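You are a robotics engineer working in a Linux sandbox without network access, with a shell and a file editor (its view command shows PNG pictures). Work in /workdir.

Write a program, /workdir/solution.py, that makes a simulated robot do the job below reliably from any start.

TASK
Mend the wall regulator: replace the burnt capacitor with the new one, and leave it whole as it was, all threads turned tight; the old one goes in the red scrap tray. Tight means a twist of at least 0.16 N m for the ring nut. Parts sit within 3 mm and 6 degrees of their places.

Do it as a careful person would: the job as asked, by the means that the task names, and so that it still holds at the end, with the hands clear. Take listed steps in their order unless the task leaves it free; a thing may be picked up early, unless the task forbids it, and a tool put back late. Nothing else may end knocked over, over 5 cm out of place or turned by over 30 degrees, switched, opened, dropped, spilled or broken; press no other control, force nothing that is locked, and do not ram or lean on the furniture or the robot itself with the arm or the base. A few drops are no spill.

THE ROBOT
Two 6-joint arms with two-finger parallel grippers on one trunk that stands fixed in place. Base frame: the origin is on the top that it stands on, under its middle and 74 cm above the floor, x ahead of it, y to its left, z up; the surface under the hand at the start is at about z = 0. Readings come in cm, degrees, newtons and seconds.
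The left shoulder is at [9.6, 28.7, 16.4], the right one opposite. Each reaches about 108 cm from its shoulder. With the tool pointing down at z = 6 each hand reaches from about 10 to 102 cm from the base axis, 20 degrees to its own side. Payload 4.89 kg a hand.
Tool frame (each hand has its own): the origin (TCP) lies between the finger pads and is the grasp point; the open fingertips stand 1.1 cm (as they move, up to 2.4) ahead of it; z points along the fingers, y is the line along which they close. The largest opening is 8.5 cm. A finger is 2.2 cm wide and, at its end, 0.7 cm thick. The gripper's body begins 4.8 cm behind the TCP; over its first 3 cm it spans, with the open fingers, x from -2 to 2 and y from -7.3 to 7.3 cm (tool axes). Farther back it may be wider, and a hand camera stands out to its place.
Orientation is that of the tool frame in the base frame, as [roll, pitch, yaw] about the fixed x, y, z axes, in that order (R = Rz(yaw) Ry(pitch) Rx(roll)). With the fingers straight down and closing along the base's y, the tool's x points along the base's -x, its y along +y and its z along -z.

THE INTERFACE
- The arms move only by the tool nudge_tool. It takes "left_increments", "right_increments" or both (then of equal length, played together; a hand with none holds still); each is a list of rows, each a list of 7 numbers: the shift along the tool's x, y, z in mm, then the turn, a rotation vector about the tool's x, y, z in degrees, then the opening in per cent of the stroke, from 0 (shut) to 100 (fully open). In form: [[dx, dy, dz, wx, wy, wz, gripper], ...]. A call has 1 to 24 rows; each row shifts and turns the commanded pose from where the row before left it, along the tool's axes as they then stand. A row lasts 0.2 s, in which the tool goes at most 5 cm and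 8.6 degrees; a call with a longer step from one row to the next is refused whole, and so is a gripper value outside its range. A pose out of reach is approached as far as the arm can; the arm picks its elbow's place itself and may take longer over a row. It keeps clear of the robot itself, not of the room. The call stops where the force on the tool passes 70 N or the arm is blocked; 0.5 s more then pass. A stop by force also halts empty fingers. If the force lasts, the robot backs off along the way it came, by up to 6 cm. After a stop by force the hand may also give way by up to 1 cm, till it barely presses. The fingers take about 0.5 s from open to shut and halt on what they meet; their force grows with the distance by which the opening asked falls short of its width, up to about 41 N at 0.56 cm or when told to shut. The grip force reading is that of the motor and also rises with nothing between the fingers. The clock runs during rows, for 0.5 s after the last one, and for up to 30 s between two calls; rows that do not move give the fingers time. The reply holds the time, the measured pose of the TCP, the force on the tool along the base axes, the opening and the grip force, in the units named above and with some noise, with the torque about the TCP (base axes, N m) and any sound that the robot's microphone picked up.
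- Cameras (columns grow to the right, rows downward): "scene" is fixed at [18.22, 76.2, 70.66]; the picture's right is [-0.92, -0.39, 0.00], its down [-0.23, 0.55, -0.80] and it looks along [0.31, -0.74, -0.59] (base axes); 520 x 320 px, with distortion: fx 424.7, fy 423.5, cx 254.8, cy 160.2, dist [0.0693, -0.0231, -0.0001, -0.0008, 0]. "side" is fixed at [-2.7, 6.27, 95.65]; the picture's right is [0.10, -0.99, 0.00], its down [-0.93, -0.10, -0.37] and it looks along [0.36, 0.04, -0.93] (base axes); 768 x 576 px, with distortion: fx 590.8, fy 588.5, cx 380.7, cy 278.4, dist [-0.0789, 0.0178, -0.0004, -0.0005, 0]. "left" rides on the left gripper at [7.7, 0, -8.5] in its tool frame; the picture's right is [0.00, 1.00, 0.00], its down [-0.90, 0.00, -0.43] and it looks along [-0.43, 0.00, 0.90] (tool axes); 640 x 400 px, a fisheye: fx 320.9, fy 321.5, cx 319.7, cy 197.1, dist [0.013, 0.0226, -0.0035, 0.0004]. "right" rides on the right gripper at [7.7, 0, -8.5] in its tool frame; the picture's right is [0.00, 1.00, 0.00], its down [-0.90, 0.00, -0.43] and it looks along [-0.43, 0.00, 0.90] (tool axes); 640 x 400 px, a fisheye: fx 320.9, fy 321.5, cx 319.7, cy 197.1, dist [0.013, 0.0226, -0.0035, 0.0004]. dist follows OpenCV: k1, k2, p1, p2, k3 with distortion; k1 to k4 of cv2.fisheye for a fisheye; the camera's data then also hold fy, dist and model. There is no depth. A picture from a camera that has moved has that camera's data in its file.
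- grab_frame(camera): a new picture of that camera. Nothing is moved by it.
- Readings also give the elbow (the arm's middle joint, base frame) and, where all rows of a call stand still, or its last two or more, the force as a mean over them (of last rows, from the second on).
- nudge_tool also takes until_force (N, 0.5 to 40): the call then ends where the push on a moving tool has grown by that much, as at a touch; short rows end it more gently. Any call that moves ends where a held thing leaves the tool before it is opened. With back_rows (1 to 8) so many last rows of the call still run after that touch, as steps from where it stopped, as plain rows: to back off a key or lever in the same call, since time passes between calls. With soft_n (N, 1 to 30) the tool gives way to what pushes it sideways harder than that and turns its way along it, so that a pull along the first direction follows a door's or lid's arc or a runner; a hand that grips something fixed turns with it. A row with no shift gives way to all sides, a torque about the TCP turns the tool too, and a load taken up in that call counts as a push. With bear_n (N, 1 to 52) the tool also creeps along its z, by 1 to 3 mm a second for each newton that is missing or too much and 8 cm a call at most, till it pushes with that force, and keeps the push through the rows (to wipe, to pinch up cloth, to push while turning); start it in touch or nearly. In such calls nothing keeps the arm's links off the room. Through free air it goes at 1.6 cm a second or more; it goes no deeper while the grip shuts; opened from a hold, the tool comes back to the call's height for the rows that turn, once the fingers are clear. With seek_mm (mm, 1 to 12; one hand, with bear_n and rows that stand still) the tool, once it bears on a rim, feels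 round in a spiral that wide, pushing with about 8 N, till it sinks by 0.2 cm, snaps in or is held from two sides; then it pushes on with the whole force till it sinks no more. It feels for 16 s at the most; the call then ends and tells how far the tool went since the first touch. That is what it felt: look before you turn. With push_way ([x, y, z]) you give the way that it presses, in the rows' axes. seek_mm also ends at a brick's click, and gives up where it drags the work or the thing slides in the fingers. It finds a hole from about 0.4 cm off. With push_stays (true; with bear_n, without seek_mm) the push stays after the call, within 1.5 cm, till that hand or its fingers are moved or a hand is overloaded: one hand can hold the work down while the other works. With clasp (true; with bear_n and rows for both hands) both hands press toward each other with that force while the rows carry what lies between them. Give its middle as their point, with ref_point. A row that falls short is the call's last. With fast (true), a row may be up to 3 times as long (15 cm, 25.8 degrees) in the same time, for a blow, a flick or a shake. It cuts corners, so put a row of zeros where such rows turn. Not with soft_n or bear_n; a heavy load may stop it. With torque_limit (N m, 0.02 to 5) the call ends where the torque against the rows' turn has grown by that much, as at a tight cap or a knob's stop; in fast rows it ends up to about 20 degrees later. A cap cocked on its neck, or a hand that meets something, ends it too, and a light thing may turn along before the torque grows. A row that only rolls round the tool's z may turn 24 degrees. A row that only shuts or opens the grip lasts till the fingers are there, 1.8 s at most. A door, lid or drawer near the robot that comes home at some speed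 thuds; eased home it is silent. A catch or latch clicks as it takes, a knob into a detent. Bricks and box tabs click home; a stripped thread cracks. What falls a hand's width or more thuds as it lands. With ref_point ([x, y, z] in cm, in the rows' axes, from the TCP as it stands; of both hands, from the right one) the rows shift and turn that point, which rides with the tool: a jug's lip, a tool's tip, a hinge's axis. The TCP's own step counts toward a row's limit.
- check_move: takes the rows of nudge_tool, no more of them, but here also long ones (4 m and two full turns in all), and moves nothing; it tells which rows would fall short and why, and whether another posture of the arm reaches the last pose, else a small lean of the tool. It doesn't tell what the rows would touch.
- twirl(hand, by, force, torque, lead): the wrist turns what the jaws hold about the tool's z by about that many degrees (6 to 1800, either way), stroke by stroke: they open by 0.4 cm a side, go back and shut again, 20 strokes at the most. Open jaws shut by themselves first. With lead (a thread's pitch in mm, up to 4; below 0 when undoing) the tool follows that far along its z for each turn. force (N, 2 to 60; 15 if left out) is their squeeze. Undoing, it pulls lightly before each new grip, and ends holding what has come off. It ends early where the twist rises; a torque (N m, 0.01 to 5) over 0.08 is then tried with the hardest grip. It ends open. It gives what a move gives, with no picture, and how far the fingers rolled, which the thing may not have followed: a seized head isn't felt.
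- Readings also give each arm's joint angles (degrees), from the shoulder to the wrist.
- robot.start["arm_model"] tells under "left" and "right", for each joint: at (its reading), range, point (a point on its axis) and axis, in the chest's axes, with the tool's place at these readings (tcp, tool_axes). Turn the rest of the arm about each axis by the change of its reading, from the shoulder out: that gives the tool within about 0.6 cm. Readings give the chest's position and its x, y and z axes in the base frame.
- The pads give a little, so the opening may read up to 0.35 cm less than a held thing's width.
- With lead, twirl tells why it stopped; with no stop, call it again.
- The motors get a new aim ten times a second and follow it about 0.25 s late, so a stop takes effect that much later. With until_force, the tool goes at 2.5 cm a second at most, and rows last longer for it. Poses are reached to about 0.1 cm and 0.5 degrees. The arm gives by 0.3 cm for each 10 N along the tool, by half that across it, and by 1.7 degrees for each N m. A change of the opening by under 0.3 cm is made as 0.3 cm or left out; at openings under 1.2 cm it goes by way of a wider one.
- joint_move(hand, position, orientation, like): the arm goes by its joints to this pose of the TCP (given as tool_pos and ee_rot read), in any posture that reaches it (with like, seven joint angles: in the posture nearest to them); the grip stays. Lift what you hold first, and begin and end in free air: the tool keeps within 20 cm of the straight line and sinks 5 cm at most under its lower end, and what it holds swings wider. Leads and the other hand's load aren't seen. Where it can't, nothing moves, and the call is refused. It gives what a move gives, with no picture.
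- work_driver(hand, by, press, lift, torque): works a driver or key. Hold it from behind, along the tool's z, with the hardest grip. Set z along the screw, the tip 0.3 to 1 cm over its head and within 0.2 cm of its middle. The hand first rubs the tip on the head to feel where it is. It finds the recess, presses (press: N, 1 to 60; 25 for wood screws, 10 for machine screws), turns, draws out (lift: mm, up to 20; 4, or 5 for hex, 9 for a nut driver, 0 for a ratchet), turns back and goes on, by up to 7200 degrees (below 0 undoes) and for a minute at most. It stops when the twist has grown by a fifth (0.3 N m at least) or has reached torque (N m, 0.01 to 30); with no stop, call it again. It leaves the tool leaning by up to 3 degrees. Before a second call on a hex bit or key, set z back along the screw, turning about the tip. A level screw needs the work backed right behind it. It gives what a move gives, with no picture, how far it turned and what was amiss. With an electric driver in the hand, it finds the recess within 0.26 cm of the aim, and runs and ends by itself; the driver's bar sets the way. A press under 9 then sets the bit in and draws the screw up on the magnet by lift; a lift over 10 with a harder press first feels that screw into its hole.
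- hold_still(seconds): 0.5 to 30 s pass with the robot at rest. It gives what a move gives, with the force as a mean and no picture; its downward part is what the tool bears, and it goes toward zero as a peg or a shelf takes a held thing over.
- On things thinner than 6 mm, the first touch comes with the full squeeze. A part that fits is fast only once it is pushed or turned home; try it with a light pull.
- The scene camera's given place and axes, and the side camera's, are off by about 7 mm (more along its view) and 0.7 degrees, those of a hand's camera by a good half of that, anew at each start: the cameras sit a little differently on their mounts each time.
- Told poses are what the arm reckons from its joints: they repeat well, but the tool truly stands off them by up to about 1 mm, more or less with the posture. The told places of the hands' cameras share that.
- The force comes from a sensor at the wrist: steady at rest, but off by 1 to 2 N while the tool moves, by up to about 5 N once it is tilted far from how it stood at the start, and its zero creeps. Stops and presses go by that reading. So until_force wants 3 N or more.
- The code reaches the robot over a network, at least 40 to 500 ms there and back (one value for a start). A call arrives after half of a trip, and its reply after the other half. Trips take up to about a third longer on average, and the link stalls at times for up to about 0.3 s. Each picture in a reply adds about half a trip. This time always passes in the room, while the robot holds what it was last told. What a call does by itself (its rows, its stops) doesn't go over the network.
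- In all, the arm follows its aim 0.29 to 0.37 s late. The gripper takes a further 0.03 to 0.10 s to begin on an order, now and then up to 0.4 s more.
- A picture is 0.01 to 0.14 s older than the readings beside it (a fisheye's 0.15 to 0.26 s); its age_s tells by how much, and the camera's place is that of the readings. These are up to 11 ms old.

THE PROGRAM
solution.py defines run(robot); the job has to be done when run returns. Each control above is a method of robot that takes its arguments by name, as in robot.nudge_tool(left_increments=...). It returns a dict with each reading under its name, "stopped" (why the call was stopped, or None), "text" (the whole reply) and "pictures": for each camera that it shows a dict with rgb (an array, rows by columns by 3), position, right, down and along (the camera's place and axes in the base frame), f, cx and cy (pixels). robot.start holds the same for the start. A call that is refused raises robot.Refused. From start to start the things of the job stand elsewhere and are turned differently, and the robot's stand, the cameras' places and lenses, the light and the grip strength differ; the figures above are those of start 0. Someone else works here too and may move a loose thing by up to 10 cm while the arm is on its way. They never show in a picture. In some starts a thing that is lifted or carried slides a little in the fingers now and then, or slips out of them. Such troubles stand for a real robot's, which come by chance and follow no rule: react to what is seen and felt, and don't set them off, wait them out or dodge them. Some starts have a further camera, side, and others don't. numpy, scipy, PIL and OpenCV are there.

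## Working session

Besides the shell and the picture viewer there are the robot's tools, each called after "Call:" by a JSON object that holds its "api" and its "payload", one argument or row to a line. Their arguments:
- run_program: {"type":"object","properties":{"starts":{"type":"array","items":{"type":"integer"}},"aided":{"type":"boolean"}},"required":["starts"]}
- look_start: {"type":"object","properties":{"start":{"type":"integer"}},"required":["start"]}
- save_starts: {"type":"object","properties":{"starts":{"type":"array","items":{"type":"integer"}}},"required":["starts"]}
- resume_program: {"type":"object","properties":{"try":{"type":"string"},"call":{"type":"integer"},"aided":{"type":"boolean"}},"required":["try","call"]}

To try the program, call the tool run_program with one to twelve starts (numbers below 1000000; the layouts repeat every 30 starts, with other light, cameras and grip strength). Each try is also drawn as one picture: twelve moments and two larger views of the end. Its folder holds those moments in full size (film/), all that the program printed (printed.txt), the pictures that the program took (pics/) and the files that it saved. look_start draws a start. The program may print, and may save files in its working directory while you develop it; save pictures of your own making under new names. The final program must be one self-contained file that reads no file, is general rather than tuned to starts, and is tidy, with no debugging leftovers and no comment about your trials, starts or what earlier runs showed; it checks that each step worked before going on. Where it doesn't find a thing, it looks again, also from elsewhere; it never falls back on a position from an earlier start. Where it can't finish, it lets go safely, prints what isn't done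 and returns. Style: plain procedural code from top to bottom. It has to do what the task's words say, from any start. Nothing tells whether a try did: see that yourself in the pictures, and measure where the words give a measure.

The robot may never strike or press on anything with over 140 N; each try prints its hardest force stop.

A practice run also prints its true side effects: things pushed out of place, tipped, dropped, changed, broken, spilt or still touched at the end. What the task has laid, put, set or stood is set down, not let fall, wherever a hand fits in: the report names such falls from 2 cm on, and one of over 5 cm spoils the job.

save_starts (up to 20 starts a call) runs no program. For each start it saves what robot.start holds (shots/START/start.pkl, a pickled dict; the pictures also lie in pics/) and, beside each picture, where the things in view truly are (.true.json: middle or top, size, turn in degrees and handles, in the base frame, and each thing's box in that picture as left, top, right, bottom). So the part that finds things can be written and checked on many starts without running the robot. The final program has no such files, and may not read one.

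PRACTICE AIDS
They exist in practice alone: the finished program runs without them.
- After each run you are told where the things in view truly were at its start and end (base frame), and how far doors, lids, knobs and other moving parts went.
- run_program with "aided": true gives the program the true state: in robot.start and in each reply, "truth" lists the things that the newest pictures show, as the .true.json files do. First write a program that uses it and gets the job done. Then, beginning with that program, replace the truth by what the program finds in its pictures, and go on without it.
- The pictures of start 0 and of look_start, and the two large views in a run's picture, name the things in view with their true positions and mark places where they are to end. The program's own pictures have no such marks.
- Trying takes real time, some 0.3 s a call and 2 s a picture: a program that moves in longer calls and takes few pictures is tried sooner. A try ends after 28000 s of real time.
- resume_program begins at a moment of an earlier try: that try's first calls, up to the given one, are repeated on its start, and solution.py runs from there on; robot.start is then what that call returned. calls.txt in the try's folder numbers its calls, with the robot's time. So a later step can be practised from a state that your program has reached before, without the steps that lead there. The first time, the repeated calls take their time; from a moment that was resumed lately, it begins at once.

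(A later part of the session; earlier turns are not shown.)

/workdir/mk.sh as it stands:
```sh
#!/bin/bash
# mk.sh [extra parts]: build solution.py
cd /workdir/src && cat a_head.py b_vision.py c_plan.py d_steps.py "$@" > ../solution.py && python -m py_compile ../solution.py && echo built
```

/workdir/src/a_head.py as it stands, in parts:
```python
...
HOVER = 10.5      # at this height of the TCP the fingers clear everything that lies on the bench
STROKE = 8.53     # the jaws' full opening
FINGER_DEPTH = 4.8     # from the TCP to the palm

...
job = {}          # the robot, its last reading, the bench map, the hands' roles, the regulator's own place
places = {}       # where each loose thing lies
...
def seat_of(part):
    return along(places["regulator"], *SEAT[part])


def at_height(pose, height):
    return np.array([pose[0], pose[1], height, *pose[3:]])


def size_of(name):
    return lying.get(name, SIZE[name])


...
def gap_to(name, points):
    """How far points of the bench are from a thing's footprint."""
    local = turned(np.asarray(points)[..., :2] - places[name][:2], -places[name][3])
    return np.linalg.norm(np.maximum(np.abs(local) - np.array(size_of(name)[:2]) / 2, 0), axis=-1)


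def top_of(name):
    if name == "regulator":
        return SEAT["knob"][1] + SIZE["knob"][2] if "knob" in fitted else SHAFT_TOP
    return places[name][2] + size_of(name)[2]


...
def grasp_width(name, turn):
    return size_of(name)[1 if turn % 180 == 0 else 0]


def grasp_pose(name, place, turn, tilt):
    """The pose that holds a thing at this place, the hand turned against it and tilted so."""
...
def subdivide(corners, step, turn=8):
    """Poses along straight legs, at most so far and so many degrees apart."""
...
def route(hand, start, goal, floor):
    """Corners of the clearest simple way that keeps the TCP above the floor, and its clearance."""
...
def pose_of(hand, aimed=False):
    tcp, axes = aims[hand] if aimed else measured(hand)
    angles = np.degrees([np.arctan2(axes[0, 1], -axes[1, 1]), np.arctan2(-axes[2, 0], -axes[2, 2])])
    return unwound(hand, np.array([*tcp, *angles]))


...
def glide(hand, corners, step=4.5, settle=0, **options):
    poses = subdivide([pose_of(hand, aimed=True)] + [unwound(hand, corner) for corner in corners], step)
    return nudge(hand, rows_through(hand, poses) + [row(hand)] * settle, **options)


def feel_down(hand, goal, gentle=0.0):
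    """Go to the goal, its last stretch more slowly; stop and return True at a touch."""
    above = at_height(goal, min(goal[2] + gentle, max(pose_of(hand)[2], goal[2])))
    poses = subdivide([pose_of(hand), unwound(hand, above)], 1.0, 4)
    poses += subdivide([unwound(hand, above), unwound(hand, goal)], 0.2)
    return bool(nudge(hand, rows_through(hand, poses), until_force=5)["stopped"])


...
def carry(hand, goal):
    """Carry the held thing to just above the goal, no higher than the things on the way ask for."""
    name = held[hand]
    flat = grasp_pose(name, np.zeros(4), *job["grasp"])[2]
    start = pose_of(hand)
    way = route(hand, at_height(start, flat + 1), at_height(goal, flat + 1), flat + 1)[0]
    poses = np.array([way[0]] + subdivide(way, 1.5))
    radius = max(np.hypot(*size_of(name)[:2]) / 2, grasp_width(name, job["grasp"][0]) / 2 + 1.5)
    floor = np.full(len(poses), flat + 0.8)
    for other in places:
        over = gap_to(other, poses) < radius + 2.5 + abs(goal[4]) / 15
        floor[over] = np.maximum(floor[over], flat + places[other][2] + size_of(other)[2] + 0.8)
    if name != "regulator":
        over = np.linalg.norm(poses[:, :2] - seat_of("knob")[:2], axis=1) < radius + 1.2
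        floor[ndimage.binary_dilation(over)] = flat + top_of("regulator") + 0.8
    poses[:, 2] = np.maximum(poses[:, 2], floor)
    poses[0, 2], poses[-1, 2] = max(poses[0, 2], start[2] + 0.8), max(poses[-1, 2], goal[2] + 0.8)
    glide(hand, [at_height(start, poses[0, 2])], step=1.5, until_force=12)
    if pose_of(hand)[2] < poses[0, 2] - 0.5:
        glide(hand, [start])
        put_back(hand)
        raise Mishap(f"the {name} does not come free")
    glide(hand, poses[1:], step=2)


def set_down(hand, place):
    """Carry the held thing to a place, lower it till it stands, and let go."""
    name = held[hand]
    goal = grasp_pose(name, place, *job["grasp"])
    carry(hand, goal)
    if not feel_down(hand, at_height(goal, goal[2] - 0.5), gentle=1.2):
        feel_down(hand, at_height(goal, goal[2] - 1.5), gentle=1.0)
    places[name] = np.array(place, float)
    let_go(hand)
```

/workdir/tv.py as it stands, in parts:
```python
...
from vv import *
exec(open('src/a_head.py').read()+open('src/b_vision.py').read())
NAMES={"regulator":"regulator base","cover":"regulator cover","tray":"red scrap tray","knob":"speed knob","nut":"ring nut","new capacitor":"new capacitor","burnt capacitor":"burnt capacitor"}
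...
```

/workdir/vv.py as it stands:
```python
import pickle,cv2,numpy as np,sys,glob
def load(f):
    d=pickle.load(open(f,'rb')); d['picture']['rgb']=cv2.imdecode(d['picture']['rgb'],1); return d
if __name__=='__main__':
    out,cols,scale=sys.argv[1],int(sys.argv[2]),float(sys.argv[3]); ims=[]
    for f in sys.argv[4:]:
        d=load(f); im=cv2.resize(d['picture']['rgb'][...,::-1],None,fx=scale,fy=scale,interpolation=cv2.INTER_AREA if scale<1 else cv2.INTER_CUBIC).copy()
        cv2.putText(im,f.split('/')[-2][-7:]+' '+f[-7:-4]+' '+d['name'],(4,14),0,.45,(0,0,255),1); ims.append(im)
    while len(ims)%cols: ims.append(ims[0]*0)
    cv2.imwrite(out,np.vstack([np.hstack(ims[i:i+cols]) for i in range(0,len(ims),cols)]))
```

```bash
cd /workdir && cat src/b_vision.py
```

```text
# ---------------------------------------------------------------- seeing

def ramp(values, low, high):
    return np.clip((values - low) / (high - low), 0, 1)


def read_colours(rgb):
    """For each kind of colour: how much of it a pixel has, and a picture that is high inside its edges."""
    rgb = cv2.GaussianBlur(rgb.astype(np.float32), (0, 0), 0.8) + 4
    pixels = rgb[::4, ::4].reshape(-1, 3)
    pixels = pixels[pixels[:, 2] >= np.percentile(pixels[:, 2], 30)]
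    blueness = pixels[:, 2] / pixels[:, 0]
    shades = rgb / np.median(pixels[blueness >= np.percentile(blueness, 40)], axis=0)
    red, green, blue = cv2.split(shades)
    bench = ramp(shades.max(2) / shades.min(2), 1.42, 1.25) * ramp(blue, 0.4, 0.55)
    yellow = ramp(np.minimum(red, green) / blue, 1.45, 1.75) * ramp(red, 0.6, 0.9)
    scarlet = ramp(red / green, 1.9, 2.5)
    pale = ramp(red / blue, 1.15, 1.35) * ramp(red, 0.85, 1.15) * (1 - yellow) * (1 - scarlet)
    return {"bench": (bench, bench),
            "pale": (pale, red),
            "dark": (ramp(blue, 0.72, 0.55) * ramp(red, 1.15, 0.95) * (1 - scarlet), -blue),
            "board": ((1 - bench) * (1 - pale) * (1 - scarlet), -blue),
            "yellow": (yellow * ramp(red + green, 1.2, 2.6), (red + green) / 2),
            "red": (scarlet, red - green)}


def take_view(hand):
    picture = job["robot"].grab_frame(camera=hand)["pictures"][hand]
    return {"hand": hand, "picture": picture, **read_colours(picture["rgb"])}


def camera_of(view):
    """The place and the axes of the camera that took a view, with the correction of its mount."""
    picture, mount = view["picture"], mounts.get(view["hand"], np.zeros(6))
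    axes = np.column_stack([picture["right"], picture["down"], picture["along"]])
    return picture["position"] + axes @ mount[:3], axes @ Rotation.from_rotvec(mount[3:], degrees=True).as_matrix()


def pixels_of(view, points):
    picture = view["picture"]
    position, axes = camera_of(view)
    local = (points - position) @ axes
    radius = np.hypot(local[..., :1], local[..., 1:2]) + 1e-9
    angle = np.arctan2(radius, local[..., 2:])
    bent = angle * np.polyval([*picture["dist"][::-1], 1], np.minimum(angle, 1.3) ** 2)
    return local[..., :2] * bent / radius * [picture["f"], picture["fy"]] + [picture["cx"], picture["cy"]]


def pixels_on(view, place, points, scale=1.0):
    """Where points show that are given in the axes of a thing at this place."""
    return pixels_of(view, place[:3] + turned(np.multiply(points, [scale, scale, 1]), place[3]))


def sample(image, pixels, outside=np.nan):
    return ndimage.map_coordinates(image, [pixels[..., 1], pixels[..., 0]], order=1, cval=outside)


def plan_of(view, colour, points, height):
    """How much of a colour shows over these points of the bench, at a height."""
    points = np.concatenate([points, np.full((*points.shape[:-1], 1), height)], axis=-1)
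    return sample(view[colour][0], pixels_of(view, points), 0.0)


def share_of(view, colour, place, points):
    return sample(view[colour][0], pixels_on(view, place, points), 0.0).mean()


def rim_of(size):
    """Points round a footprint, and the outward direction at each. A square size stands for a disc."""
    if size[0] == size[1]:
        outward = np.array([turned([1, 0, 0], angle) for angle in range(0, 360, 8)])
        return outward * size[0] / 2, outward
    points, outward = [], []
    for yaw in range(0, 360, 90):
        depth, length = size[:2] if yaw % 180 == 0 else size[1::-1]
        shares = np.linspace(-0.42, 0.42, int(6 + 2 * length))
        points += [turned([depth / 2, share * length, 0], yaw) for share in shares]
        outward += [turned([1, 0, 0], yaw)] * len(shares)
    return np.array(points), np.array(outward)


def outline_of(view, colour, size, place):
    """Points of a thing's outline as the camera sees it, in the thing's axes, and points 0.01 cm further along it."""
    rim, outward = rim_of(size)
    eye = turned(camera_of(view)[0] - place[:3], -place[3])
    foot_shows = (np.sum(outward * (eye - rim), axis=1) > 0) & (colour not in LIT_FROM_ABOVE)
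    points = np.array([rim, rim + 0.01 * turned(outward, 90)])
    points[..., 2] = np.where(foot_shows, 0, size[2])
    if size[1] == size[2]:      # a disc that stands on its edge
        radius, lean = size[2] / 2, np.arctan2(eye[1], eye[2] - size[2] / 2)
        points[..., 2] = np.where(foot_shows, -1, 1) * np.sqrt(np.maximum(radius ** 2 - points[..., 1] ** 2, 0))
        points[..., 1:] = turned(points[..., 1:], -np.degrees(lean)) + [0, radius]
    return points


def trace_edges(view, colour, size, place, scale, reach):
    """Look for a thing's outline within reach of where it should be.

    Returns the outline's points on the thing, the pixels where their edges are, and the edges' normals."""
    rim, further = outline_of(view, colour, size, place)
    pixels = pixels_on(view, place, rim, scale)
    tangents = pixels_on(view, place, further, scale) - pixels
    per_cm = 100 * np.median(np.linalg.norm(tangents, axis=1))
    normals = tangents[:, ::-1] * [-1, 1] / np.linalg.norm(tangents, axis=1, keepdims=True)
    steps = np.linspace(-1, 1, 41) * max(2.5, reach * per_cm)
    probes = pixels[:, None] + steps[:, None] * normals[:, None]
    fall = np.nan_to_num(sample(view[colour][1], probes - normals[:, None])
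                         - sample(view[colour][1], probes + normals[:, None]))
    if size == SIZE["nut"] and place[2] > 1:      # steel may look lighter or darker than the cover under it
        fall = np.abs(fall)
    best = np.argmax(fall * np.exp(-(steps / steps[-1]) ** 2), axis=1)
    steepest = fall[np.arange(len(best)), best]
    peak = np.maximum(fall - 0.7 * steepest[:, None], 0) * (np.abs(steps - steps[best, None]) < 2.5)
    sharp = steepest > 0.06
    offsets = peak[sharp] @ steps / peak[sharp].sum(axis=1)
    return rim[sharp], pixels[sharp] + offsets[:, None] * normals[sharp], normals[sharp]


def edge_errors(view, edges, place, scale=1.0):
    rim, found, normals = edges
    return np.sum((pixels_on(view, place, rim, scale) - found) * normals, axis=1)


def fit_outline(view, colour, size, place):
    """Fit a thing's outline to a view. Returns its place, its scale and the share of the outline that was seen."""
    def placed(values):
        return np.array([values[0], values[1], place[2], values[2]])

    def errors(values):
        drift = 30 * (values[3] - 1), 0.01 * (values[2] - place[3])
        return [*edge_errors(view, edges, placed(values), values[3]), *drift]

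    values = np.array([place[0], place[1], place[3], 1.0])
    for reach in (0.35 + size[0] / 20, 0.3, 0.12):
        edges = trace_edges(view, colour, size, placed(values), values[3], reach)
        if len(edges[0]) < 12:
            return place, 1.0, 0.0
        values = optimize.least_squares(errors, values, loss="cauchy", f_scale=1 + 4 * reach, x_scale=[1, 1, 20, 0.3]).x
    support = np.sum(np.abs(errors(values)[:-2]) < 1.3) / len(rim_of(size)[0])
    return placed(values), values[3], support


def likely_places(view, colour, size, level, allowed):
    """Rough places (x, y, yaw) where a patch of this colour and size stands out from what lies round it."""
    fine = CORNER + CELL / 2 * np.stack(np.mgrid[0:2 * GRID.shape[0], 0:2 * GRID.shape[1]], axis=-1)
    plan = plan_of(view, colour, fine, level + size[2])
    if colour not in LIT_FROM_ABOVE:
        plan = np.minimum(plan, plan_of(view, colour, fine, level))
    if colour == "yellow":
        plan = ndimage.grey_closing(plan, 5)
    half = int((max(size[:2]) * 0.6 + 1.5) * 2 / CELL)
    offsets = np.stack(np.mgrid[-half:half + 1, -half:half + 1], axis=-1) * CELL / 2
    yaws = [0] if size[0] == size[1] else range(0, 180, 10)
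    scores = []
    for yaw in yaws:
        beyond = np.max(np.abs(turned(offsets, -yaw)) - np.array(size[:2]) / 2, axis=-1)
        if size[0] == size[1]:
            beyond = np.linalg.norm(offsets, axis=-1) - size[0] / 2
        inner, outer = beyond < -0.05, (beyond > 0.2) & (beyond < 1.0)
        scores.append(cv2.filter2D(plan, -1, inner / inner.sum() - outer / outer.sum(), borderType=cv2.BORDER_CONSTANT))
    score = np.max(scores, axis=0) * allowed[cells(fine)]
    peaks = np.argwhere((score > 0.25) & (score == ndimage.maximum_filter(score, int(half / 2) + 3)))
    return [(*fine[i, j], yaws[np.argmax([layer[i, j] for layer in scores])])
            for i, j in sorted(peaks, key=lambda peak: -score[tuple(peak)])[:10]]


def looks_of(name):
    """The colour by which a thing is known, and the sizes that it may show."""
    if name == "regulator" and "cover" not in fitted:
        return "board", [(*SIZE[name][:2], SEAT["cover"][1])]
    return COLOUR[name], [SIZE[name]] + (TOPPLED.get(name, []) if name in fallen or name in lying else [])


def floors_for(name):
    """The heights at which a thing may lie, each with a map of where."""
    floors = {0: GRID[..., 0] > 2}
    if name in SMALL_PARTS:
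        for other, height in (("tray", 0.4), ("cover", 3.1), ("regulator", 3.5 if "cover" in fitted else 0.8)):
            if other in places:
                floors[height] = gap_to(other, GRID) == 0
                floors[0] &= ~floors[height]
        for other in places:
            if other != name and other in SMALL_PARTS:
                floors = {height: where & (gap_to(other, GRID) > 0.3) for height, where in floors.items()}
    if name == "cover" and name in fallen:
        floors[1.2] = gap_to("regulator", GRID) < 3
    if name in ("knob", "nut") and name in fallen:
        floors[SEAT["knob"][1]] = np.linalg.norm(GRID - seat_of(name)[:2], axis=-1) < 0.8
    return floors


def pointer_yaw(view, place):
    """The yaw of the knob at this place, opposite to its white line, or None if no line shows."""
    angles = np.arange(360)
    spoke = [[radius, 0, SIZE["knob"][2]] for radius in (0.6, 0.8, 1.0, 1.2)]
    spokes = np.array([turned(spoke, angle) for angle in angles])
    light = sample(view["pale"][1], pixels_on(view, place, spokes), 0.0).mean(axis=1)
    if light.max() < np.median(light) + 0.3:
        return None
    weights = np.maximum(light - (light.max() + np.median(light)) / 2, 0)
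    return wrap(place[3] + 180 + np.degrees(np.angle(weights @ np.exp(1j * np.radians(angles)))))


def knob_skew(view):
    """By how much the knob on the regulator is turned from OFF, or None if it or its line does not show."""
    place, _, support = fit_outline(view, "dark", SIZE["knob"], seat_of("knob"))
    yaw = pointer_yaw(view, place) if support > 0.6 else None
    return None if yaw is None else wrap(yaw - places["regulator"][3])


def print_yaw(view, place):
    """The yaw of the new capacitor at this place, told by its print, or None if no print shows."""
    pitch = 0.05
    spots = pitch * np.stack(np.mgrid[-11:12, -25:26, 0:1], axis=-1)[:, :, 0] + SIZE["new capacitor"][2] * UP
    light = sample(view["yellow"][1], pixels_on(view, place, spots), 1.0)
    ink = np.maximum(1 - light / light[[0, -1]].mean(axis=0), 0)
    if ink[8:15].mean() < 0.05:
        return None
    middle = np.array(ndimage.center_of_mass(ink))
    blank, inked = (sample(ink.T, middle + side * PRINT_BLANKS / pitch, 0.0).sum() for side in (1, -1))
    return wrap(place[3] + 180 * (blank > inked))


def hole_yaw(view, place):
    """The yaw of the cover at this place, told by its hole, or None if its hollow side is up."""
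    def light(spots):
        return np.median(sample(view["pale"][1], pixels_on(view, place, spots + SIZE["cover"][2] * UP), 0.0))

    rim, outward = rim_of(SIZE["cover"])
    if light(rim - 0.6 * outward) < 0.9 * light(rim - 0.1 * outward):
        return None
    hole = rim_of((0.4, 0.4))[0] + [SEAT["nut"][0], 0, 0]
    return wrap(place[3] + 180 * (light(-hole) < light(hole)))


def nearest_yaw(name, place):
    """Of the yaws that a thing's outline allows, the one that is nearest to how it lay before."""
    before = places.get(name, place)[3]
    return wrap(before + wrap(place[3] - before, 180) * (SIZE[name][0] != SIZE[name][1]))


def facing(view, name, place):
    """Which way a thing points, as its marks show or else as before; None if it is face down."""
    by_marks = {"knob": pointer_yaw, "new capacitor": print_yaw, "cover": hole_yaw}
    if name in by_marks:
        return by_marks[name](view, place)
    yaw = nearest_yaw(name, place)
    if name == "regulator" and "knob" in fitted:
        spots = rim_of((1, 1))[0] + [SEAT["knob"][0], 0, SEAT["knob"][1] + 0.8]
        ends = [share_of(view, "dark", np.array([*place[:3], yaw + turn]), spots) for turn in (0, 180)]
        yaw += 180 * (ends[1] > ends[0] + 0.3)
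    return wrap(yaw)


def is_the_right_capacitor(view, name, place, size):
    clean = share_of(view, "yellow", place, rim_of((0.7, 0.7))[0] + [0, 0, size[2]]) > 0.4
    return clean if name == "new capacitor" else not clean or name in fallen or name in lying


def sightings(view, name):
    """Merit, place and size of everything in a view that looks like this thing."""
    colour, sizes = looks_of(name)
    for size, (level, allowed) in product(sizes, floors_for(name).items()):
        rim, outward = rim_of(size)
        if size == SIZE["nut"]:
            guesses = likely_places(view, "dark", (NUT_BORE, NUT_BORE, 0), level + size[2], allowed)
        else:
            guesses = likely_places(view, colour, size, level, allowed)
        known = [places[name]] if name in places else []
        known += [seat_of(name)] if name in fallen and name in SEAT else []
        guesses += [place[[0, 1, 3]] for place in known if allowed[cells(place)]]
        for x, y, yaw in guesses:
            place, scale, support = fit_outline(view, colour, size, np.array([x, y, level, yaw]))
            if support < 0.6 or abs(scale - 1.01) > 0.1 or not allowed[cells(place)]:
                continue
            hemmed_in = share_of(view, "bench", place, rim + 1.2 * outward) < 0.3
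            spills_over = share_of(view, colour, place, rim + 0.6 * outward + size[2] * UP) > 0.25
            if level == 0 and (hemmed_in or (spills_over and support < 0.75)):
                continue
            if colour != "yellow" or is_the_right_capacitor(view, name, place, size):
                moved = np.linalg.norm(place[:2] - places.get(name, place)[:2])
                yield support - 2 * abs(scale - 1.01) - moved / 100, place, size


def notice(view, name):
    """Look for a thing in a view and note its place and how it lies. Returns whether it was seen."""
    _, place, size = max(sightings(view, name), key=lambda sighting: sighting[0], default=(0, None, None))
    if place is None:
        return False
    yaw = None if size in TOPPLED.get(name, []) else facing(view, name, place)
    if name == "cover" and place[2] > 0:
        places[name], lying[name] = at_height(place, 0), ASKEW
    elif yaw is None and (name in fallen or name in lying):
        places[name], lying[name] = place, size
    else:
        places[name] = np.array([*place[:3], nearest_yaw(name, place) if yaw is None else yaw])
        lying.pop(name, None)
    return True


def fit_mount(views):
    """Find the correction of a camera's mount with which its views of the regulator agree."""
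    def errors(values):
        mounts[hand] = values[:6]
        place = np.array([values[6], values[7], 0, values[8]])
        misfits = [edge_errors(view, edges, place) for view, edges in traced]
        return np.concatenate([*misfits, MOUNT_STIFFNESS * values[:6]])

    hand, traced = views[0]["hand"], []
    colour, (size,) = looks_of("regulator")
    for view in views:
        place, scale, support = fit_outline(view, colour, size, places["regulator"])
        if support > 0.7:
            traced.append((view, trace_edges(view, colour, size, place, scale, 0.12)))
    if len(traced) < 3:
        raise Mishap("the regulator was not seen from enough sides")
    fit = optimize.least_squares(errors, [0] * 6 + list(places["regulator"][[0, 1, 3]]), loss="soft_l1")
    mounts[hand] = fit.x[:6]
    if np.median(np.abs(fit.fun)) > 1:
        del mounts[hand]
        raise Mishap("the views of the regulator do not agree")
    places["regulator"] = np.array([fit.x[6], fit.x[7], 0, fit.x[8]])


def map_bench(views):
    """Note where the bench is bare, and keep room over what else stands on it as if that rose steeply."""
    bare = np.max([plan_of(view, "bench", GRID, 0) for view in views], axis=0) > 0.5
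    for name in places:
        bare |= gap_to(name, GRID) < 1.5
    blocked = ndimage.grey_opening(ndimage.grey_closing(~bare, 5), 5)
    depth = np.zeros(blocked.shape)
    for i in np.flatnonzero(GRID[:, 0, 0] > 24):
        depth[i] = (depth[i - 1] + CELL) * blocked[i]
    height = np.minimum(2.8 * ndimage.maximum_filter1d(depth, 11, axis=1), 27) * ndimage.grey_dilation(blocked, 3)
    job["bare"] = ~blocked
    job["tall"] = ndimage.distance_transform_edt(height[..., None] <= np.arange(40), sampling=(CELL, CELL, 1))
```

```bash
cd /workdir && cat src/c_plan.py && cat src/h_log.py && cat dry.py
```

```text
# ---------------------------------------------------------------- looking for things

def viewpoints(hand, place, yaw, heights):
    """Poses from which the hand's camera shows a place, the handiest first."""
    partner = partner_of(hand)
    for height in heights:
        for turn in (0, 30, -30, 60, -60, 90, -90, 130, -130, 180):
            for back, aside in ((2.5, 0), (6, 0), (3, 5), (3, -5), (-2, 0)):
                pose = np.array([*(place[:2] - turned([back, aside], yaw + turn)), height, yaw + turn, 0])
                if clearance(hand, pose, partner) > 0.3:
                    yield pose


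def view_from(hand, poses):
    """A picture from the first of these poses that the hand can get to, or None."""
    make_way_for(hand)
    jaws[hand] = STROKE
    for _, pose in zip(range(12), poses):
        way, room = route(hand, pose_of(hand), pose, HOVER)
        if room > -0.5 and within_reach(hand, way):
            glide(hand, way[1:], settle=2)
            return take_view(hand)
    return None


def look(hand, name, yaw):
    """Find a thing from close by. Where it is not seen, look from other sides and from high above."""
    misses, seen = 0, True
    for _ in range(8):
        if not seen and misses % 3 == 2:
            seen = any(notice(view, name) for view in overview())
        aim, height = places[name].copy(), HOVER if seen else 20
        side = yaw + (0, 100, -100)[misses % 3]
        view = view_from(hand, viewpoints(hand, aim, side, (height, height + 6, height + 13)))
        seen = view is not None and notice(view, name)
        if seen and height == HOVER and np.linalg.norm(places[name][:2] - aim[:2]) < 3:
            return view
        misses += not seen
        if misses > 2:
            fallen.add(name)
    raise Mishap(f"the {name} is not to be seen")


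def overview():
    """Pictures of the whole bench, one from each hand that is free."""
    views = [view_from(hand, [OVERVIEW[hand]]) for hand in SIDE if job["steadying"] != hand]
    return [view for view in views if view]


def survey():
    """Raise the hands, find the regulator, the new capacitor and the tray, and map the bench."""
    for hand in sorted(SIDE, key=lambda hand: abs(pose_of(hand)[1])):
        glide(hand, [at_height(pose_of(hand), REST[hand][2]), REST[hand]])
    views = overview()
    wanted = ("regulator", "tray", "new capacitor")
    for x, y in ((24, 5), (36, 5), (26, -16), (30, 22), (None, None)):
        for name in wanted:
            for view in views:
                if name not in places:
                    notice(view, name)
        missing = [name for name in wanted if name not in places]
        if not missing:
            return map_bench(views)
        if x is not None:
            view = view_from("left" if y > 0 else "right", [np.array([x, y, 31.0, 180, -25])])
            views += [view] if view else []
    raise Mishap("not found on the bench: " + ", ".join(missing))


def calibrate(hand):
    """Correct the told place of a hand's camera from pictures of the regulator from several sides."""
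    views = [look(hand, "regulator", places["regulator"][3])]
    for turn, height in ((-100, HOVER), (-45, 17), (45, 14), (100, HOVER)):
        place = places["regulator"]
        views.append(view_from(hand, viewpoints(hand, place, place[3] + turn, (height, height + 5))))
    fit_mount([view for view in views if view])


# ---------------------------------------------------------------- choosing places and grasps

def needs_room(name):
    """Discs (how far along the thing, radius) that a thing and the fingers round it take up."""
    return ((-3, 5.2), (0, 6), (3, 5.2)) if name in ("regulator", "cover") else ((0, 5.5),)


def spare_room(name, place):
    room = room_without(name)
    return min(room[cells(along(place, shift, 0))] - radius for shift, radius in needs_room(name))


def free_places(name, yaws, near):
    """Places on the bare bench with room for a thing, the nearest first."""
    room = room_without(name)
    points = GRID[::3, ::3].reshape(-1, 2)
    found = []
    for yaw in yaws:
        roomy = [room[cells(points + turned([shift, 0], yaw))] > radius for shift, radius in needs_room(name)]
        found += [[x, y, 0, yaw] for x, y in points[np.all(roomy, axis=0) & (points[:, 0] > 10)]]
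    found = np.array(found).reshape(-1, 4)
    cost = np.linalg.norm(found[:, :2] - near[:2], axis=1) + np.abs(wrap(found[:, 3] - near[3])) / 20
    return found[np.argsort(cost)]


def fingers_fit(name, pose, width):
    """Whether the open fingers come down clear of the shaft and of all other things."""
    across = tool_axes(pose)[:, 1] * (width / 2 + 1.2)
    middle = pose[:3] + tool_axes(pose)[:, 2] * tip_reach(width)
    tips = np.array([middle + across, middle - across])
    if name != "regulator" and np.linalg.norm((tips - seat_of("knob")[:3])[:, :2], axis=1).min() < 2.3:
        return False
    return all(gap_to(other, tips).min() > 1.2 or gap_to(other, middle) == 0 or top_of(other) < middle[2]
               for other in places if other != name)


def plan_grasp(name, source, targets, hands, tilts=(0,), turns=None):
    """A hand, a grasp (turn, tilt) and the first of the targets to which these can bring a thing."""
    if turns is None:
        length, width, _ = size_of(name)
        turns = range(0, 360, 30 if length == width else 180 if length > STROKE else 90)
    options = []
    for hand in hands:
        partner = partner_of(hand)
        for turn in turns:
            for tilt in tilts:
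                pick = grasp_pose(name, source, turn, tilt)
                room = room_at(hand, pick, name, partner, True)
                if room < -1.5 or (name not in fitted and not fingers_fit(name, pick, grasp_width(name, turn))):
                    continue
                best = -np.inf
                for rank, target in enumerate(targets[:150]):
                    put = grasp_pose(name, target, turn, tilt)
                    both = min(room, room_at(hand, put, name, partner))
                    if both > best + 0.3 and both > -1.5:
                        best = both
                        swing = sum(abs(unwound(hand, a)[3] - unwound(hand, b)[3])
                                    for a, b in ((pose_of(hand), pick), (pick, put)))
                        cost = -3 * min(both, 1.5) + abs(tilt) / 10 + swing / 120 + rank / 50 + hands.index(hand)
                        options.append((cost, hand, (turn, tilt), target, pick, put))
                    if both >= min(room, 1.5):
                        break
    for _, hand, grasp, target, pick, put in sorted(options, key=lambda option: option[0])[:12]:
        make_way_for(hand)
        there = route(hand, pose_of(hand), pick, HOVER)[0]
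        onward = route(hand, pick, put, max(pick[2], put[2]) + 1)[0]
        if within_reach(hand, there + onward[1:]):
            return hand, grasp, target
    return None


def site_room(place):
    """The least clearance of both arms over the two-handed work on a regulator at this place."""
    holder = "left" if wrap(place[3]) < 0 else "right"
    worker = OTHER[holder]
    nut = along(place, *SEAT["nut"])
    work = [("knob", grasp_pose("knob", along(place, *SEAT["knob"]), 0, 20))]
    work += [("nut", grasp_pose("nut", nut, turn, 0)) for turn in (0, -84, 84)]
    least = np.inf
    for part, pose in work:
        hold = steadying_pose(place, part)
        least = min(least, headroom(hold, "regulator") + 1)
        if part == "nut" and abs(wrap(pose[3] - place[3]) - unwound(worker, pose)[3]
                                 + unwound(worker, work[1][1])[3]) > 1:
            return -np.inf
        for height in (0, 9):
            least = min(least, clearance(holder, at_height(hold, hold[2] + height), arm_shape(worker, pose)[0], True),
                        clearance(worker, at_height(pose, pose[2] + height), arm_shape(holder, hold)[0], True))
            if least < 0:
                return least
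    return least


def is_work_site(place, spare):
    return spare_room("regulator", place) > spare - 2 and site_room(place) > spare


def work_sites():
    """Places where both hands can work on the regulator, the nearest first."""
    good, tight = [], []
    for place in free_places("regulator", [*range(-135, -44, 15), *range(45, 136, 15)], places["regulator"]):
        if 16 < place[0] < 46 and abs(place[1]) < 26 and len(good) < 25:
            spare = site_room(place)
            if spare > 0.8:
                (good if spare > 2 else tight).append(place)
    return good + tight


# ================================================================ harness: log
import time as _time, pickle as _pickle, sys as _sys
_T0=_time.time(); _H={'n':0}
_print=print
def _log(*a):
    with open('log.txt','a') as f: _print(*a,file=f)
def print(*a):
    _log(*a)
    if not str(a[0]).startswith(('  ','done')): _print(*a)
_NAMES={"regulator":"regulator base","cover":"regulator cover","tray":"red scrap tray","knob":"speed knob","nut":"ring nut","new capacitor":"new capacitor","burnt capacitor":"burnt capacitor"}
def _line(hand,what):
    r=job['reading']
    extra=[l[:170] for l in r['text'].split('\n') if not l.startswith(('left_','right_','chest','time_s','left joints allow','right joints allow','stopped in row','stops so far'))]
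    print(f"      t{r['time_s']:.0f} {hand[0]} {what}",np.round(pose_of(hand),2).tolist(),'F',reading(hand,'force'),'Tz',reading(hand,'wrist_torque')[2],'w',reading(hand,'gripper_width'),reading(hand,'grip_force'),'STOP '+r['stopped'][:90] if r['stopped'] else '',extra or '')
_nudge=nudge
def nudge(hand,rows,**o):
    try:
        return _nudge(hand,rows,**o)
    finally:
        who=[]; f=_sys._getframe(1)
        while f and len(who)<3: who.append(f.f_code.co_name); f=f.f_back
        _line(hand,f"{'<'.join(who)} n{len(rows)}")
_tight=draw_nut_tight
def draw_nut_tight(hand):
    try: return _tight(hand)
    finally: _line(hand,f"twirl rolled {job['reading'].get('fingers rolled')} raised {job['nut raised']:.2f}")
def take_view(hand):
    r=job["robot"].grab_frame(camera=hand); _H['n']+=1; p=r["pictures"][hand]
    return {"hand":hand,"picture":p,"truth":{t['name']:t for t in r.get('truth') or []},'n':_H['n'],**read_colours(p['rgb'])}
def _keep(view,name):
    p=dict(view['picture']); p['rgb']=cv2.imencode('.png',p['rgb'])[1]
    _pickle.dump(dict(hand=view['hand'],picture=p,truth=view['truth'],name=name,fitted=set(fitted),places=dict(places),fallen=set(fallen),lying=dict(lying),mounts=dict(mounts),steadying=job['steadying']),open(f"view{view['n']:03d}.pkl",'wb'))
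_notice=notice
def notice(view,name):
    _keep(view,name); ok=_notice(view,name); t=view['truth'].get(_NAMES[name])
    print('   view',view['n'],name,np.round(places[name],2).tolist() if ok else 'NOT SEEN',lying.get(name,''),('truth',t.get('centre',t.get('top')),t['yaw'],t.get('tilt')) if t else '')
    return ok
_skew=knob_skew
def knob_skew(view):
    a=_skew(view); print('   skew',a); return a
_fit_mount=fit_mount
def fit_mount(views):
    for v in views: _keep(v,'calib')
    _fit_mount(views); print('   mount',{k:np.round(m,2).tolist() for k,m in mounts.items()},np.round(places['regulator'],2))
_map_bench=map_bench
def map_bench(views):
    for v in views: _keep(v,'survey')
    _map_bench(views)
_attempt=attempt
_STATE=dict(places=places,fitted=fitted,fallen=fallen,lying=lying,aims=aims,jaws=jaws,held=held,mounts=mounts)
_RESUME=None
def attempt(title,step):
    _H['k']=_H.get('k',0)+1
    if _RESUME and _H['k']<=_RESUME['k']:
        if _H['k']==_RESUME['k']:
            job.update(_RESUME['job'])
            for k,v in _STATE.items(): v.clear(); v.update(_RESUME[k])
            job['reading']=job['robot'].hold_still(seconds=0.5)
        return True
    if _H['k']>_H.get('last',99): return True
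    ok=_attempt(title,step)
    j={k:v for k,v in job.items() if k not in('robot','reading')}; j['tall']=j['tall'].astype(np.float16)
    _pickle.dump(dict(_STATE,job=j,k=_H['k'],t=job['reading']['time_s']),open(f"state{_H['k']:02d}.pkl",'wb'))
    return ok
_run=run
def run(robot):
    try: _run(robot)
    finally: print('real seconds',round(_time.time()-_T0),'cpu',round(_time.process_time()))
import sys,pickle,time,io,contextlib,numpy as np,traceback,glob,cv2
from scipy.spatial.transform import Rotation
from lay import things
from vv import load
SRC=''.join(open('src/'+f).read() for f in ('a_head.py','b_vision.py','c_plan.py','d_steps.py'))
NAMES={"regulator":"regulator base","cover":"regulator cover","tray":"red scrap tray","knob":"speed knob","nut":"ring nut","new capacitor":"new capacitor","burnt capacitor":"burnt capacitor"}
def tplace(t):
    if 'top' in t: return np.array([*t['top'][:2],0,t['yaw']],float)
    return np.array([*t['centre'][:2],t['foot_top_z'][0],t['yaw']],float)
class Fake:
    class Refused(Exception): pass
    def __init__(s,n,g):
        s.start=pickle.load(open(f'shots/{n}/start.pkl','rb')); s.r={k:v for k,v in s.start.items() if k!='pictures'}; s.g=g; s.t=0; s.n=0; s.least=9; s.where=''
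    def check_move(s,**k): return {'text':'every row is in reach'}
    def twirl(s,hand,**k):
        s.r=dict(s.r,stopped='the twist at the wrist rose to the torque asked for'); s.r['fingers rolled']=3; s.r[hand+'_gripper_width']=3.4; s.t+=15; return s.r
    def nudge_tool(s,**k):
        h='left' if 'left_increments' in k else 'right'; rows=k[h+'_increments']; assert 1<=len(rows)<=24
        p=np.array(s.r[h+'_tool_pos'],float); R=Rotation.from_euler('xyz',s.r[h+'_ee_rot'],degrees=True).as_matrix()
        f=sys._getframe(1); names=[]; loc={}
        while f: names.append(f.f_code.co_name); loc.setdefault(f.f_code.co_name,f.f_locals); f=f.f_back
        g=s.g; r=dict(s.r); r['stopped']=None; r['text']=''; s.r=r
        for w in rows:
            assert np.linalg.norm(w[:3])<=50 and (np.linalg.norm(w[3:6])<=8.6 or (abs(w[5])<=24 and np.hypot(w[3],w[4])<1e-6)),w
            assert 0<=w[6]<=100
            p=p+R@np.array(w[:3])/10; R=R@Rotation.from_rotvec(w[3:6],degrees=True).as_matrix(); s.t+=max(.2,np.linalg.norm(w[:3])/25 if 'until_force' in k else 0)
            r[h+'_tool_pos']=p.tolist(); r[h+'_ee_rot']=Rotation.from_matrix(R).as_euler('xyz',degrees=True).tolist(); g['job']['reading']=r
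            o=g['OTHER'][h]; c=g['clearance'](h,g['pose_of'](h),g['arm_shape'](o,g['pose_of'](o))[0],True)
            if c<s.least and s.t>12: s.least=c; s.where=(h,names[1:5],g['pose_of'](h).round())
        s.t+=.9
        if rows[-1][6]>0: r[h+'_gripper_width']=rows[-1][6]*.0853
        elif 'pinch' in loc: r[h+'_gripper_width']=loc['pinch']['width']
        elif 'close_on' in loc: r[h+'_gripper_width']=loc['close_on']['width']
        elif 'steady' in loc: r[h+'_gripper_width']=5.9
        elif 'roll_over' in loc and 'width' in loc['roll_over'] and 'bring' not in loc: r[h+'_gripper_width']=loc['roll_over']['width']
        elif 'regrip_nut' in loc: r[h+'_gripper_width']=2.6
        elif 'press_home' in loc: r[h+'_gripper_width']=0
        if 'feel_down' in loc and names[2] in('set_down','insert','press_home'):
            r['stopped']='touch'; r[h+'_tool_pos'][2]=loc[names[2]]['goal'][2]
        if 'wind' in loc and 'tighten_nut' in loc and g['job']['nut raised']<.08: r['stopped']='torque'
        if 'bear_n' in k: r['text']='heard: snap'
        return r
def setup(n):
    g={}; exec(SRC,g); T=things(n); rob=Fake(n,g)
    vs=[load(f) for f in sorted(glob.glob(glob.glob(f'runs/02[789]_start{n+30}')[0]+'/view*.pkl'))]
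    vs=[{"hand":d['hand'],"picture":d['picture'],**g['read_colours'](d['picture']['rgb'])} for d in vs]
    mb=g['map_bench']; g['map_bench']=lambda v:mb(vs)
    def take_view(h): rob.n+=1; rob.t+=.5; return {'hand':h}
    def notice(view,name):
        if name not in g['places']: g['places'][name]=tplace(T[NAMES[name]])
        return True
    g.update(take_view=take_view,notice=notice,knob_skew=lambda v:0,fit_outline=lambda v,c,s,p:(p,1,1),fit_mount=lambda v:g['mounts'].__setitem__(v[0]['hand'],np.zeros(6)))
    return g,rob
def one(n):
    g,rob=setup(n); log=[]
    lo=g['lift_off']; sd=g['set_down']
    def lift_off(h,name,grasp): log.append(f"{h[0]}:{name[:3]}"+(f"{grasp}" if grasp[1] and name!='knob' else '')); lo(h,name,grasp)
    def set_down(h,place): log.append('>'+str(np.round(place[[0,1,3]]).astype(int).tolist()).replace(' ','')); sd(h,place)
    g['lift_off']=lift_off; g['set_down']=set_down
    t=time.time(); buf=io.StringIO()
    with contextlib.redirect_stdout(buf): g['run'](rob)
    bad=[l for l in buf.getvalue().split('\n') if l and not l.startswith('done')]
    print(n,f'cpu {time.time()-t:.0f} sim {rob.t:.0f} pics {rob.n} least {rob.least:.1f}',rob.where if rob.least<-.3 else '',' '.join(log).replace(', ',',').replace(' >','>') if V else len(log),bad[:3] or '',flush=True)
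V='-v' in sys.argv
if __name__=='__main__':
  for n in ([int(a) for a in sys.argv[1:] if a!='-v'] or range(30)):
    try: one(n)
    except Exception: print(n); traceback.print_exc(); break
```

```bash
cd /workdir && python - <<'E'
import re
p='src/a_head.py'; s=open(p).read()
s=s.replace('''STROKE = 8.53     # the jaws' full opening
''','''CARRY_GAP = 1.8   # the room kept under a carried thing, enough for it to slide down in the fingers
STROKE = 8.53     # the jaws' full opening
''')
old=s[s.index('    way = route(hand, at_height(start, flat + 1)'):s.index('    glide(hand, [at_height(start, poses[0, 2])], step=1.5')]
new='''    way = route(hand, at_height(start, low), at_height(goal, low), low)[0]
    poses = np.array([way[0]] + subdivide(way, 1.5))
    radius = max(np.hypot(*size_of(name)[:2]) / 2, grasp_width(name, job["grasp"][0]) / 2 + 1.5)
    floor = np.full(len(poses), low)
    for other in places:
        over = gap_to(other, poses) < radius + 2.5 + abs(goal[4]) / 15
        floor[over] = np.maximum(floor[over], low + places[other][2] + size_of(other)[2])
    if name != "regulator":
        over = np.linalg.norm(poses[:, :2] - seat_of("knob")[:2], axis=1) < radius + 1.2
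        floor[ndimage.binary_dilation(over)] = low + top_of("regulator")
    poses[:, 2] = np.maximum(poses[:, 2], floor)
    poses[0, 2], poses[-1, 2] = max(poses[0, 2], start[2] + 0.8), max(poses[-1, 2], goal[2] + 0.8)
'''
s=s.replace(old,new)
s=s.replace('''    flat = grasp_pose(name, np.zeros(4), *job["grasp"])[2]
    start = pose_of(hand)
''','''    low = grasp_pose(name, np.zeros(4), *job["grasp"])[2] + CARRY_GAP
    start = pose_of(hand)
''')
s=s.replace('''    if not feel_down(hand, at_height(goal, goal[2] - 0.5), gentle=1.2):
        feel_down(hand, at_height(goal, goal[2] - 1.5), gentle=1.0)''','''    if not feel_down(hand, at_height(goal, goal[2] - 0.5), gentle=2.0):
        feel_down(hand, at_height(goal, goal[2] - 1.5), gentle=1.0)''')
open(p,'w').write(s)
E
sed -n '/^def carry/,$p' src/a_head.py; ./mk.sh h_log.py; (python dry.py 0 1 2 3 4 5 6 7 8 9 10 11 12 13 14 > /tmp/d1.txt 2>&1 & python dry.py 15 16 17 18 19 20 21 22 23 24 25 26 27 28 29 > /tmp/d2.txt 2>&1; wait); cat /tmp/d1.txt /tmp/d2.txt
```

```text
def carry(hand, goal):
    """Carry the held thing to just above the goal, no higher than the things on the way ask for."""
    name = held[hand]
    low = grasp_pose(name, np.zeros(4), *job["grasp"])[2] + CARRY_GAP
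    start = pose_of(hand)
    way = route(hand, at_height(start, low), at_height(goal, low), low)[0]
    poses = np.array([way[0]] + subdivide(way, 1.5))
    radius = max(np.hypot(*size_of(name)[:2]) / 2, grasp_width(name, job["grasp"][0]) / 2 + 1.5)
    floor = np.full(len(poses), low)
    for other in places:
        over = gap_to(other, poses) < radius + 2.5 + abs(goal[4]) / 15
        floor[over] = np.maximum(floor[over], low + places[other][2] + size_of(other)[2])
    if name != "regulator":
        over = np.linalg.norm(poses[:, :2] - seat_of("knob")[:2], axis=1) < radius + 1.2
        floor[ndimage.binary_dilation(over)] = low + top_of("regulator")
    poses[:, 2] = np.maximum(poses[:, 2], floor)
    poses[0, 2], poses[-1, 2] = max(poses[0, 2], start[2] + 0.8), max(poses[-1, 2], goal[2] + 0.8)
    glide(hand, [at_height(start, poses[0, 2])], step=1.5, until_force=12)
    if pose_of(hand)[2] < poses[0, 2] - 0.5:
        glide(hand, [start])
        put_back(hand)
        raise Mishap(f"the {name} does not come free")
    glide(hand, poses[1:], step=2)


def set_down(hand, place):
    """Carry the held thing to a place, lower it till it stands, and let go."""
    name = held[hand]
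    goal = grasp_pose(name, place, *job["grasp"])
    carry(hand, goal)
    if not feel_down(hand, at_height(goal, goal[2] - 0.5), gentle=2.0):
        feel_down(hand, at_height(goal, goal[2] - 1.5), gentle=1.0)
    places[name] = np.array(place, float)
    let_go(hand)

built
0 cpu 2 sim 501 pics 26 least 2.0  12 
1 cpu 3 sim 555 pics 29 least 1.0  16 
2 cpu 2 sim 502 pics 26 least 1.2  12 
3 cpu 8 sim 589 pics 31 least 0.7  18 
4 cpu 3 sim 554 pics 29 least 1.0  16 
5 cpu 3 sim 536 pics 29 least 2.1  16 
6 cpu 3 sim 540 pics 29 least 1.6  16 
7 cpu 3 sim 559 pics 29 least 2.1  16 
8 cpu 4 sim 549 pics 29 least 0.3  16 
9 cpu 5 sim 543 pics 29 least 0.9  16 
10 cpu 8 sim 618 pics 31 least 0.6  18 
11 cpu 2 sim 497 pics 26 least 2.0  12 
12 cpu 3 sim 551 pics 29 least 2.8  16 
13 cpu 4 sim 563 pics 29 least 1.5  16 
14 cpu 6 sim 548 pics 29 least 1.4  16 
15 cpu 2 sim 544 pics 29 least 1.7  16 
16 cpu 2 sim 525 pics 28 least 2.1  14 
17 cpu 3 sim 550 pics 29 least 1.0  16 
18 cpu 3 sim 549 pics 29 least 1.3  16 
19 cpu 2 sim 509 pics 26 least 0.9  12 
20 cpu 2 sim 511 pics 26 least 0.7  12 
21 cpu 2 sim 497 pics 26 least 3.2  12 
22 cpu 2 sim 500 pics 26 least 2.1  12 
23 cpu 4 sim 545 pics 29 least -0.1  16 
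24 cpu 7 sim 568 pics 29 least 0.6  16 
25 cpu 3 sim 548 pics 29 least 2.3  16 
26 cpu 3 sim 540 pics 29 least 0.9  16 
27 cpu 2 sim 545 pics 29 least 1.1  16 
28 cpu 2 sim 505 pics 26 least 2.9  12 
29 cpu 2 sim 498 pics 26 least 1.7  12 
```

```bash
cd /workdir && ls runs | tail -12; grep -n -e twirl -e 'steady<tighten' runs/*_start143/log.txt | cut -c1-260 | tail -40
```

```text
044_start92
045_start92
046_start92
047_start92
048_start92
049_start92
050_start126
050_start128
050_start134
050_start140
050_start143
050_start144
195:      t477 r twirl rolled 168.0 raised 0.06 [28.38, 0.2, 6.24, 155.8, 0.1] F [0.7, 0.4, 0.1] Tz 0.0 w 3.84 0.1  ['fingers rolled: 168.0', 'strokes: 2']
196:      t478 l set_jaws<steady<tighten_nut n1 [31.16, 5.44, 2.27, 60.2, 38.0] F [-1.6, 1.2, -2.0] Tz 0.15 w 7.28 0.0  
197:      t480 l feel_down<steady<tighten_nut n1 [31.34, 5.15, 2.69, 59.7, 38.0] F [-1.6, 1.3, -2.6] Tz 0.16 w 7.28 0.0  
199:      t483 l steady<tighten_nut<attempt n3 [31.38, 5.14, 2.72, 59.66, 38.1] F [-4.6, 1.4, 11.3] Tz 0.12 w 5.87 45.9  
201:      t495 r twirl rolled 168.0 raised -0.01 [28.57, 0.04, 6.15, 155.8, 0.1] F [0.1, -0.1, 0.4] Tz -0.01 w 3.8 0.2  ['fingers rolled: 168.0', 'strokes: 2']
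202:      t496 l set_jaws<steady<tighten_nut n1 [31.32, 5.11, 2.31, 59.66, 38.0] F [-1.8, 1.5, -2.1] Tz 0.18 w 7.28 0.0  
203:      t498 l feel_down<steady<tighten_nut n1 [31.3, 5.27, 2.7, 59.66, 38.1] F [-1.6, 1.2, -2.6] Tz 0.16 w 7.28 0.0  
205:      t501 l steady<tighten_nut<attempt n3 [31.34, 5.26, 2.74, 59.66, 38.1] F [-5.1, 1.2, 11.4] Tz 0.13 w 5.87 45.2  
207:      t530 r twirl rolled 93.0 raised -0.05 [28.38, 0.12, 6.12, 214.5, -0.2] F [-0.1, -0.4, 0.5] Tz 0.0 w 3.84 0.0 STOP the twist at the wrist rose to the torque asked for ['fingers rolled: 93.0', 'strokes: 4', 'stopped: the twist at the wrist rose to the 
208:      t531 l set_jaws<steady<tighten_nut n1 [31.34, 5.26, 2.36, 59.8, 38.0] F [-1.7, 1.2, -1.9] Tz 0.17 w 7.28 0.2  
209:      t532 l feel_down<steady<tighten_nut n1 [31.31, 5.28, 2.7, 59.84, 38.0] F [-1.8, 1.0, -2.5] Tz 0.16 w 7.28 0.1  
211:      t535 l steady<tighten_nut<attempt n3 [31.34, 5.27, 2.73, 59.8, 38.1] F [-5.2, 1.2, 11.2] Tz 0.13 w 5.87 45.4  
213:      t551 r twirl rolled 18.0 raised -0.06 [28.34, 0.09, 6.22, 304.5, 0.1] F [0.1, -0.4, 0.5] Tz -0.02 w 3.84 0.1 STOP the twist at the wrist rose to the torque asked for ['fingers rolled: 18.0', 'strokes: 2', 'stopped: the twist at the wrist rose to the 
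214:      t552 l set_jaws<steady<tighten_nut n1 [31.29, 5.26, 2.35, 59.8, 38.0] F [-1.6, 1.2, -2.0] Tz 0.16 w 7.28 0.0  
215:      t553 l feel_down<steady<tighten_nut n1 [31.33, 5.22, 2.74, 59.74, 38.0] F [-1.8, 1.3, -2.8] Tz 0.16 w 7.28 0.1  
217:      t556 l steady<tighten_nut<attempt n3 [31.35, 5.24, 2.76, 59.74, 38.1] F [-5.2, 1.4, 11.1] Tz 0.12 w 5.87 45.7  
219:      t572 r twirl rolled 17.0 raised -0.06 [28.32, 0.11, 6.22, 303.6, 0.1] F [0.2, -0.4, 0.4] Tz -0.01 w 3.84 0.1 STOP the twist at the wrist rose to the torque asked for ['fingers rolled: 17.0', 'strokes: 2', 'stopped: the twist at the wrist rose to the 
220:      t573 l set_jaws<steady<tighten_nut n1 [31.32, 5.15, 2.36, 59.8, 38.1] F [-1.8, 1.3, -2.0] Tz 0.17 w 7.28 0.1  
221:      t574 l feel_down<steady<tighten_nut n1 [31.31, 5.29, 2.76, 59.74, 38.1] F [-1.5, 0.9, -2.3] Tz 0.13 w 7.28 0.1  
223:      t578 l steady<tighten_nut<attempt n3 [31.34, 5.29, 2.8, 59.7, 38.1] F [-3.7, 0.9, 7.9] Tz 0.1 w 5.87 45.8  
225:      t593 r twirl rolled 18.0 raised -0.07 [28.25, 0.06, 6.21, 303.4, 0.1] F [0.3, 0.0, 0.4] Tz 0.0 w 3.84 0.0 STOP the twist at the wrist rose to the torque asked for ['fingers rolled: 18.0', 'strokes: 2', 'stopped: the twist at the wrist rose to the tor
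226:      t594 l set_jaws<steady<tighten_nut n1 [31.36, 5.29, 2.49, 59.7, 38.1] F [-1.8, 1.3, -2.3] Tz 0.17 w 7.28 0.1  
227:      t595 l feel_down<steady<tighten_nut n1 [31.31, 5.23, 2.7, 59.66, 37.7] F [-1.9, 1.5, -2.5] Tz 0.19 w 7.28 0.0  
229:      t598 l steady<tighten_nut<attempt n3 [31.33, 5.24, 2.72, 59.66, 37.7] F [-4.8, 1.4, 11.1] Tz 0.12 w 5.87 45.6  
231:      t613 r twirl rolled 0.0 raised -0.07 [28.26, 0.05, 6.22, 321.7, 0.1] F [0.1, -0.6, 0.2] Tz 0.0 w 3.84 0.1 STOP the twist at the wrist rose to the torque asked for ['fingers rolled: 0.0', 'strokes: 2', 'stopped: the twist at the wrist rose to the torq
232:      t614 l set_jaws<steady<tighten_nut n1 [31.3, 5.26, 2.37, 59.86, 37.7] F [-1.7, 1.4, -2.2] Tz 0.19 w 7.28 0.1  
233:      t616 l feel_down<steady<tighten_nut n1 [31.22, 5.21, 2.67, 59.84, 38.2] F [-1.7, 1.7, -2.3] Tz 0.17 w 7.28 0.1  
235:      t619 l steady<tighten_nut<attempt n3 [31.25, 5.22, 2.72, 59.84, 38.2] F [-5.0, 1.7, 11.1] Tz 0.15 w 5.87 45.5  
237:      t634 r twirl rolled 14.0 raised -0.08 [28.27, 0.07, 6.23, 308.8, 0.1] F [0.0, -0.4, 0.2] Tz 0.0 w 3.91 0.0 STOP the twist at the wrist rose to the torque asked for ['fingers rolled: 14.0', 'strokes: 2', 'stopped: the twist at the wrist rose to the to
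```

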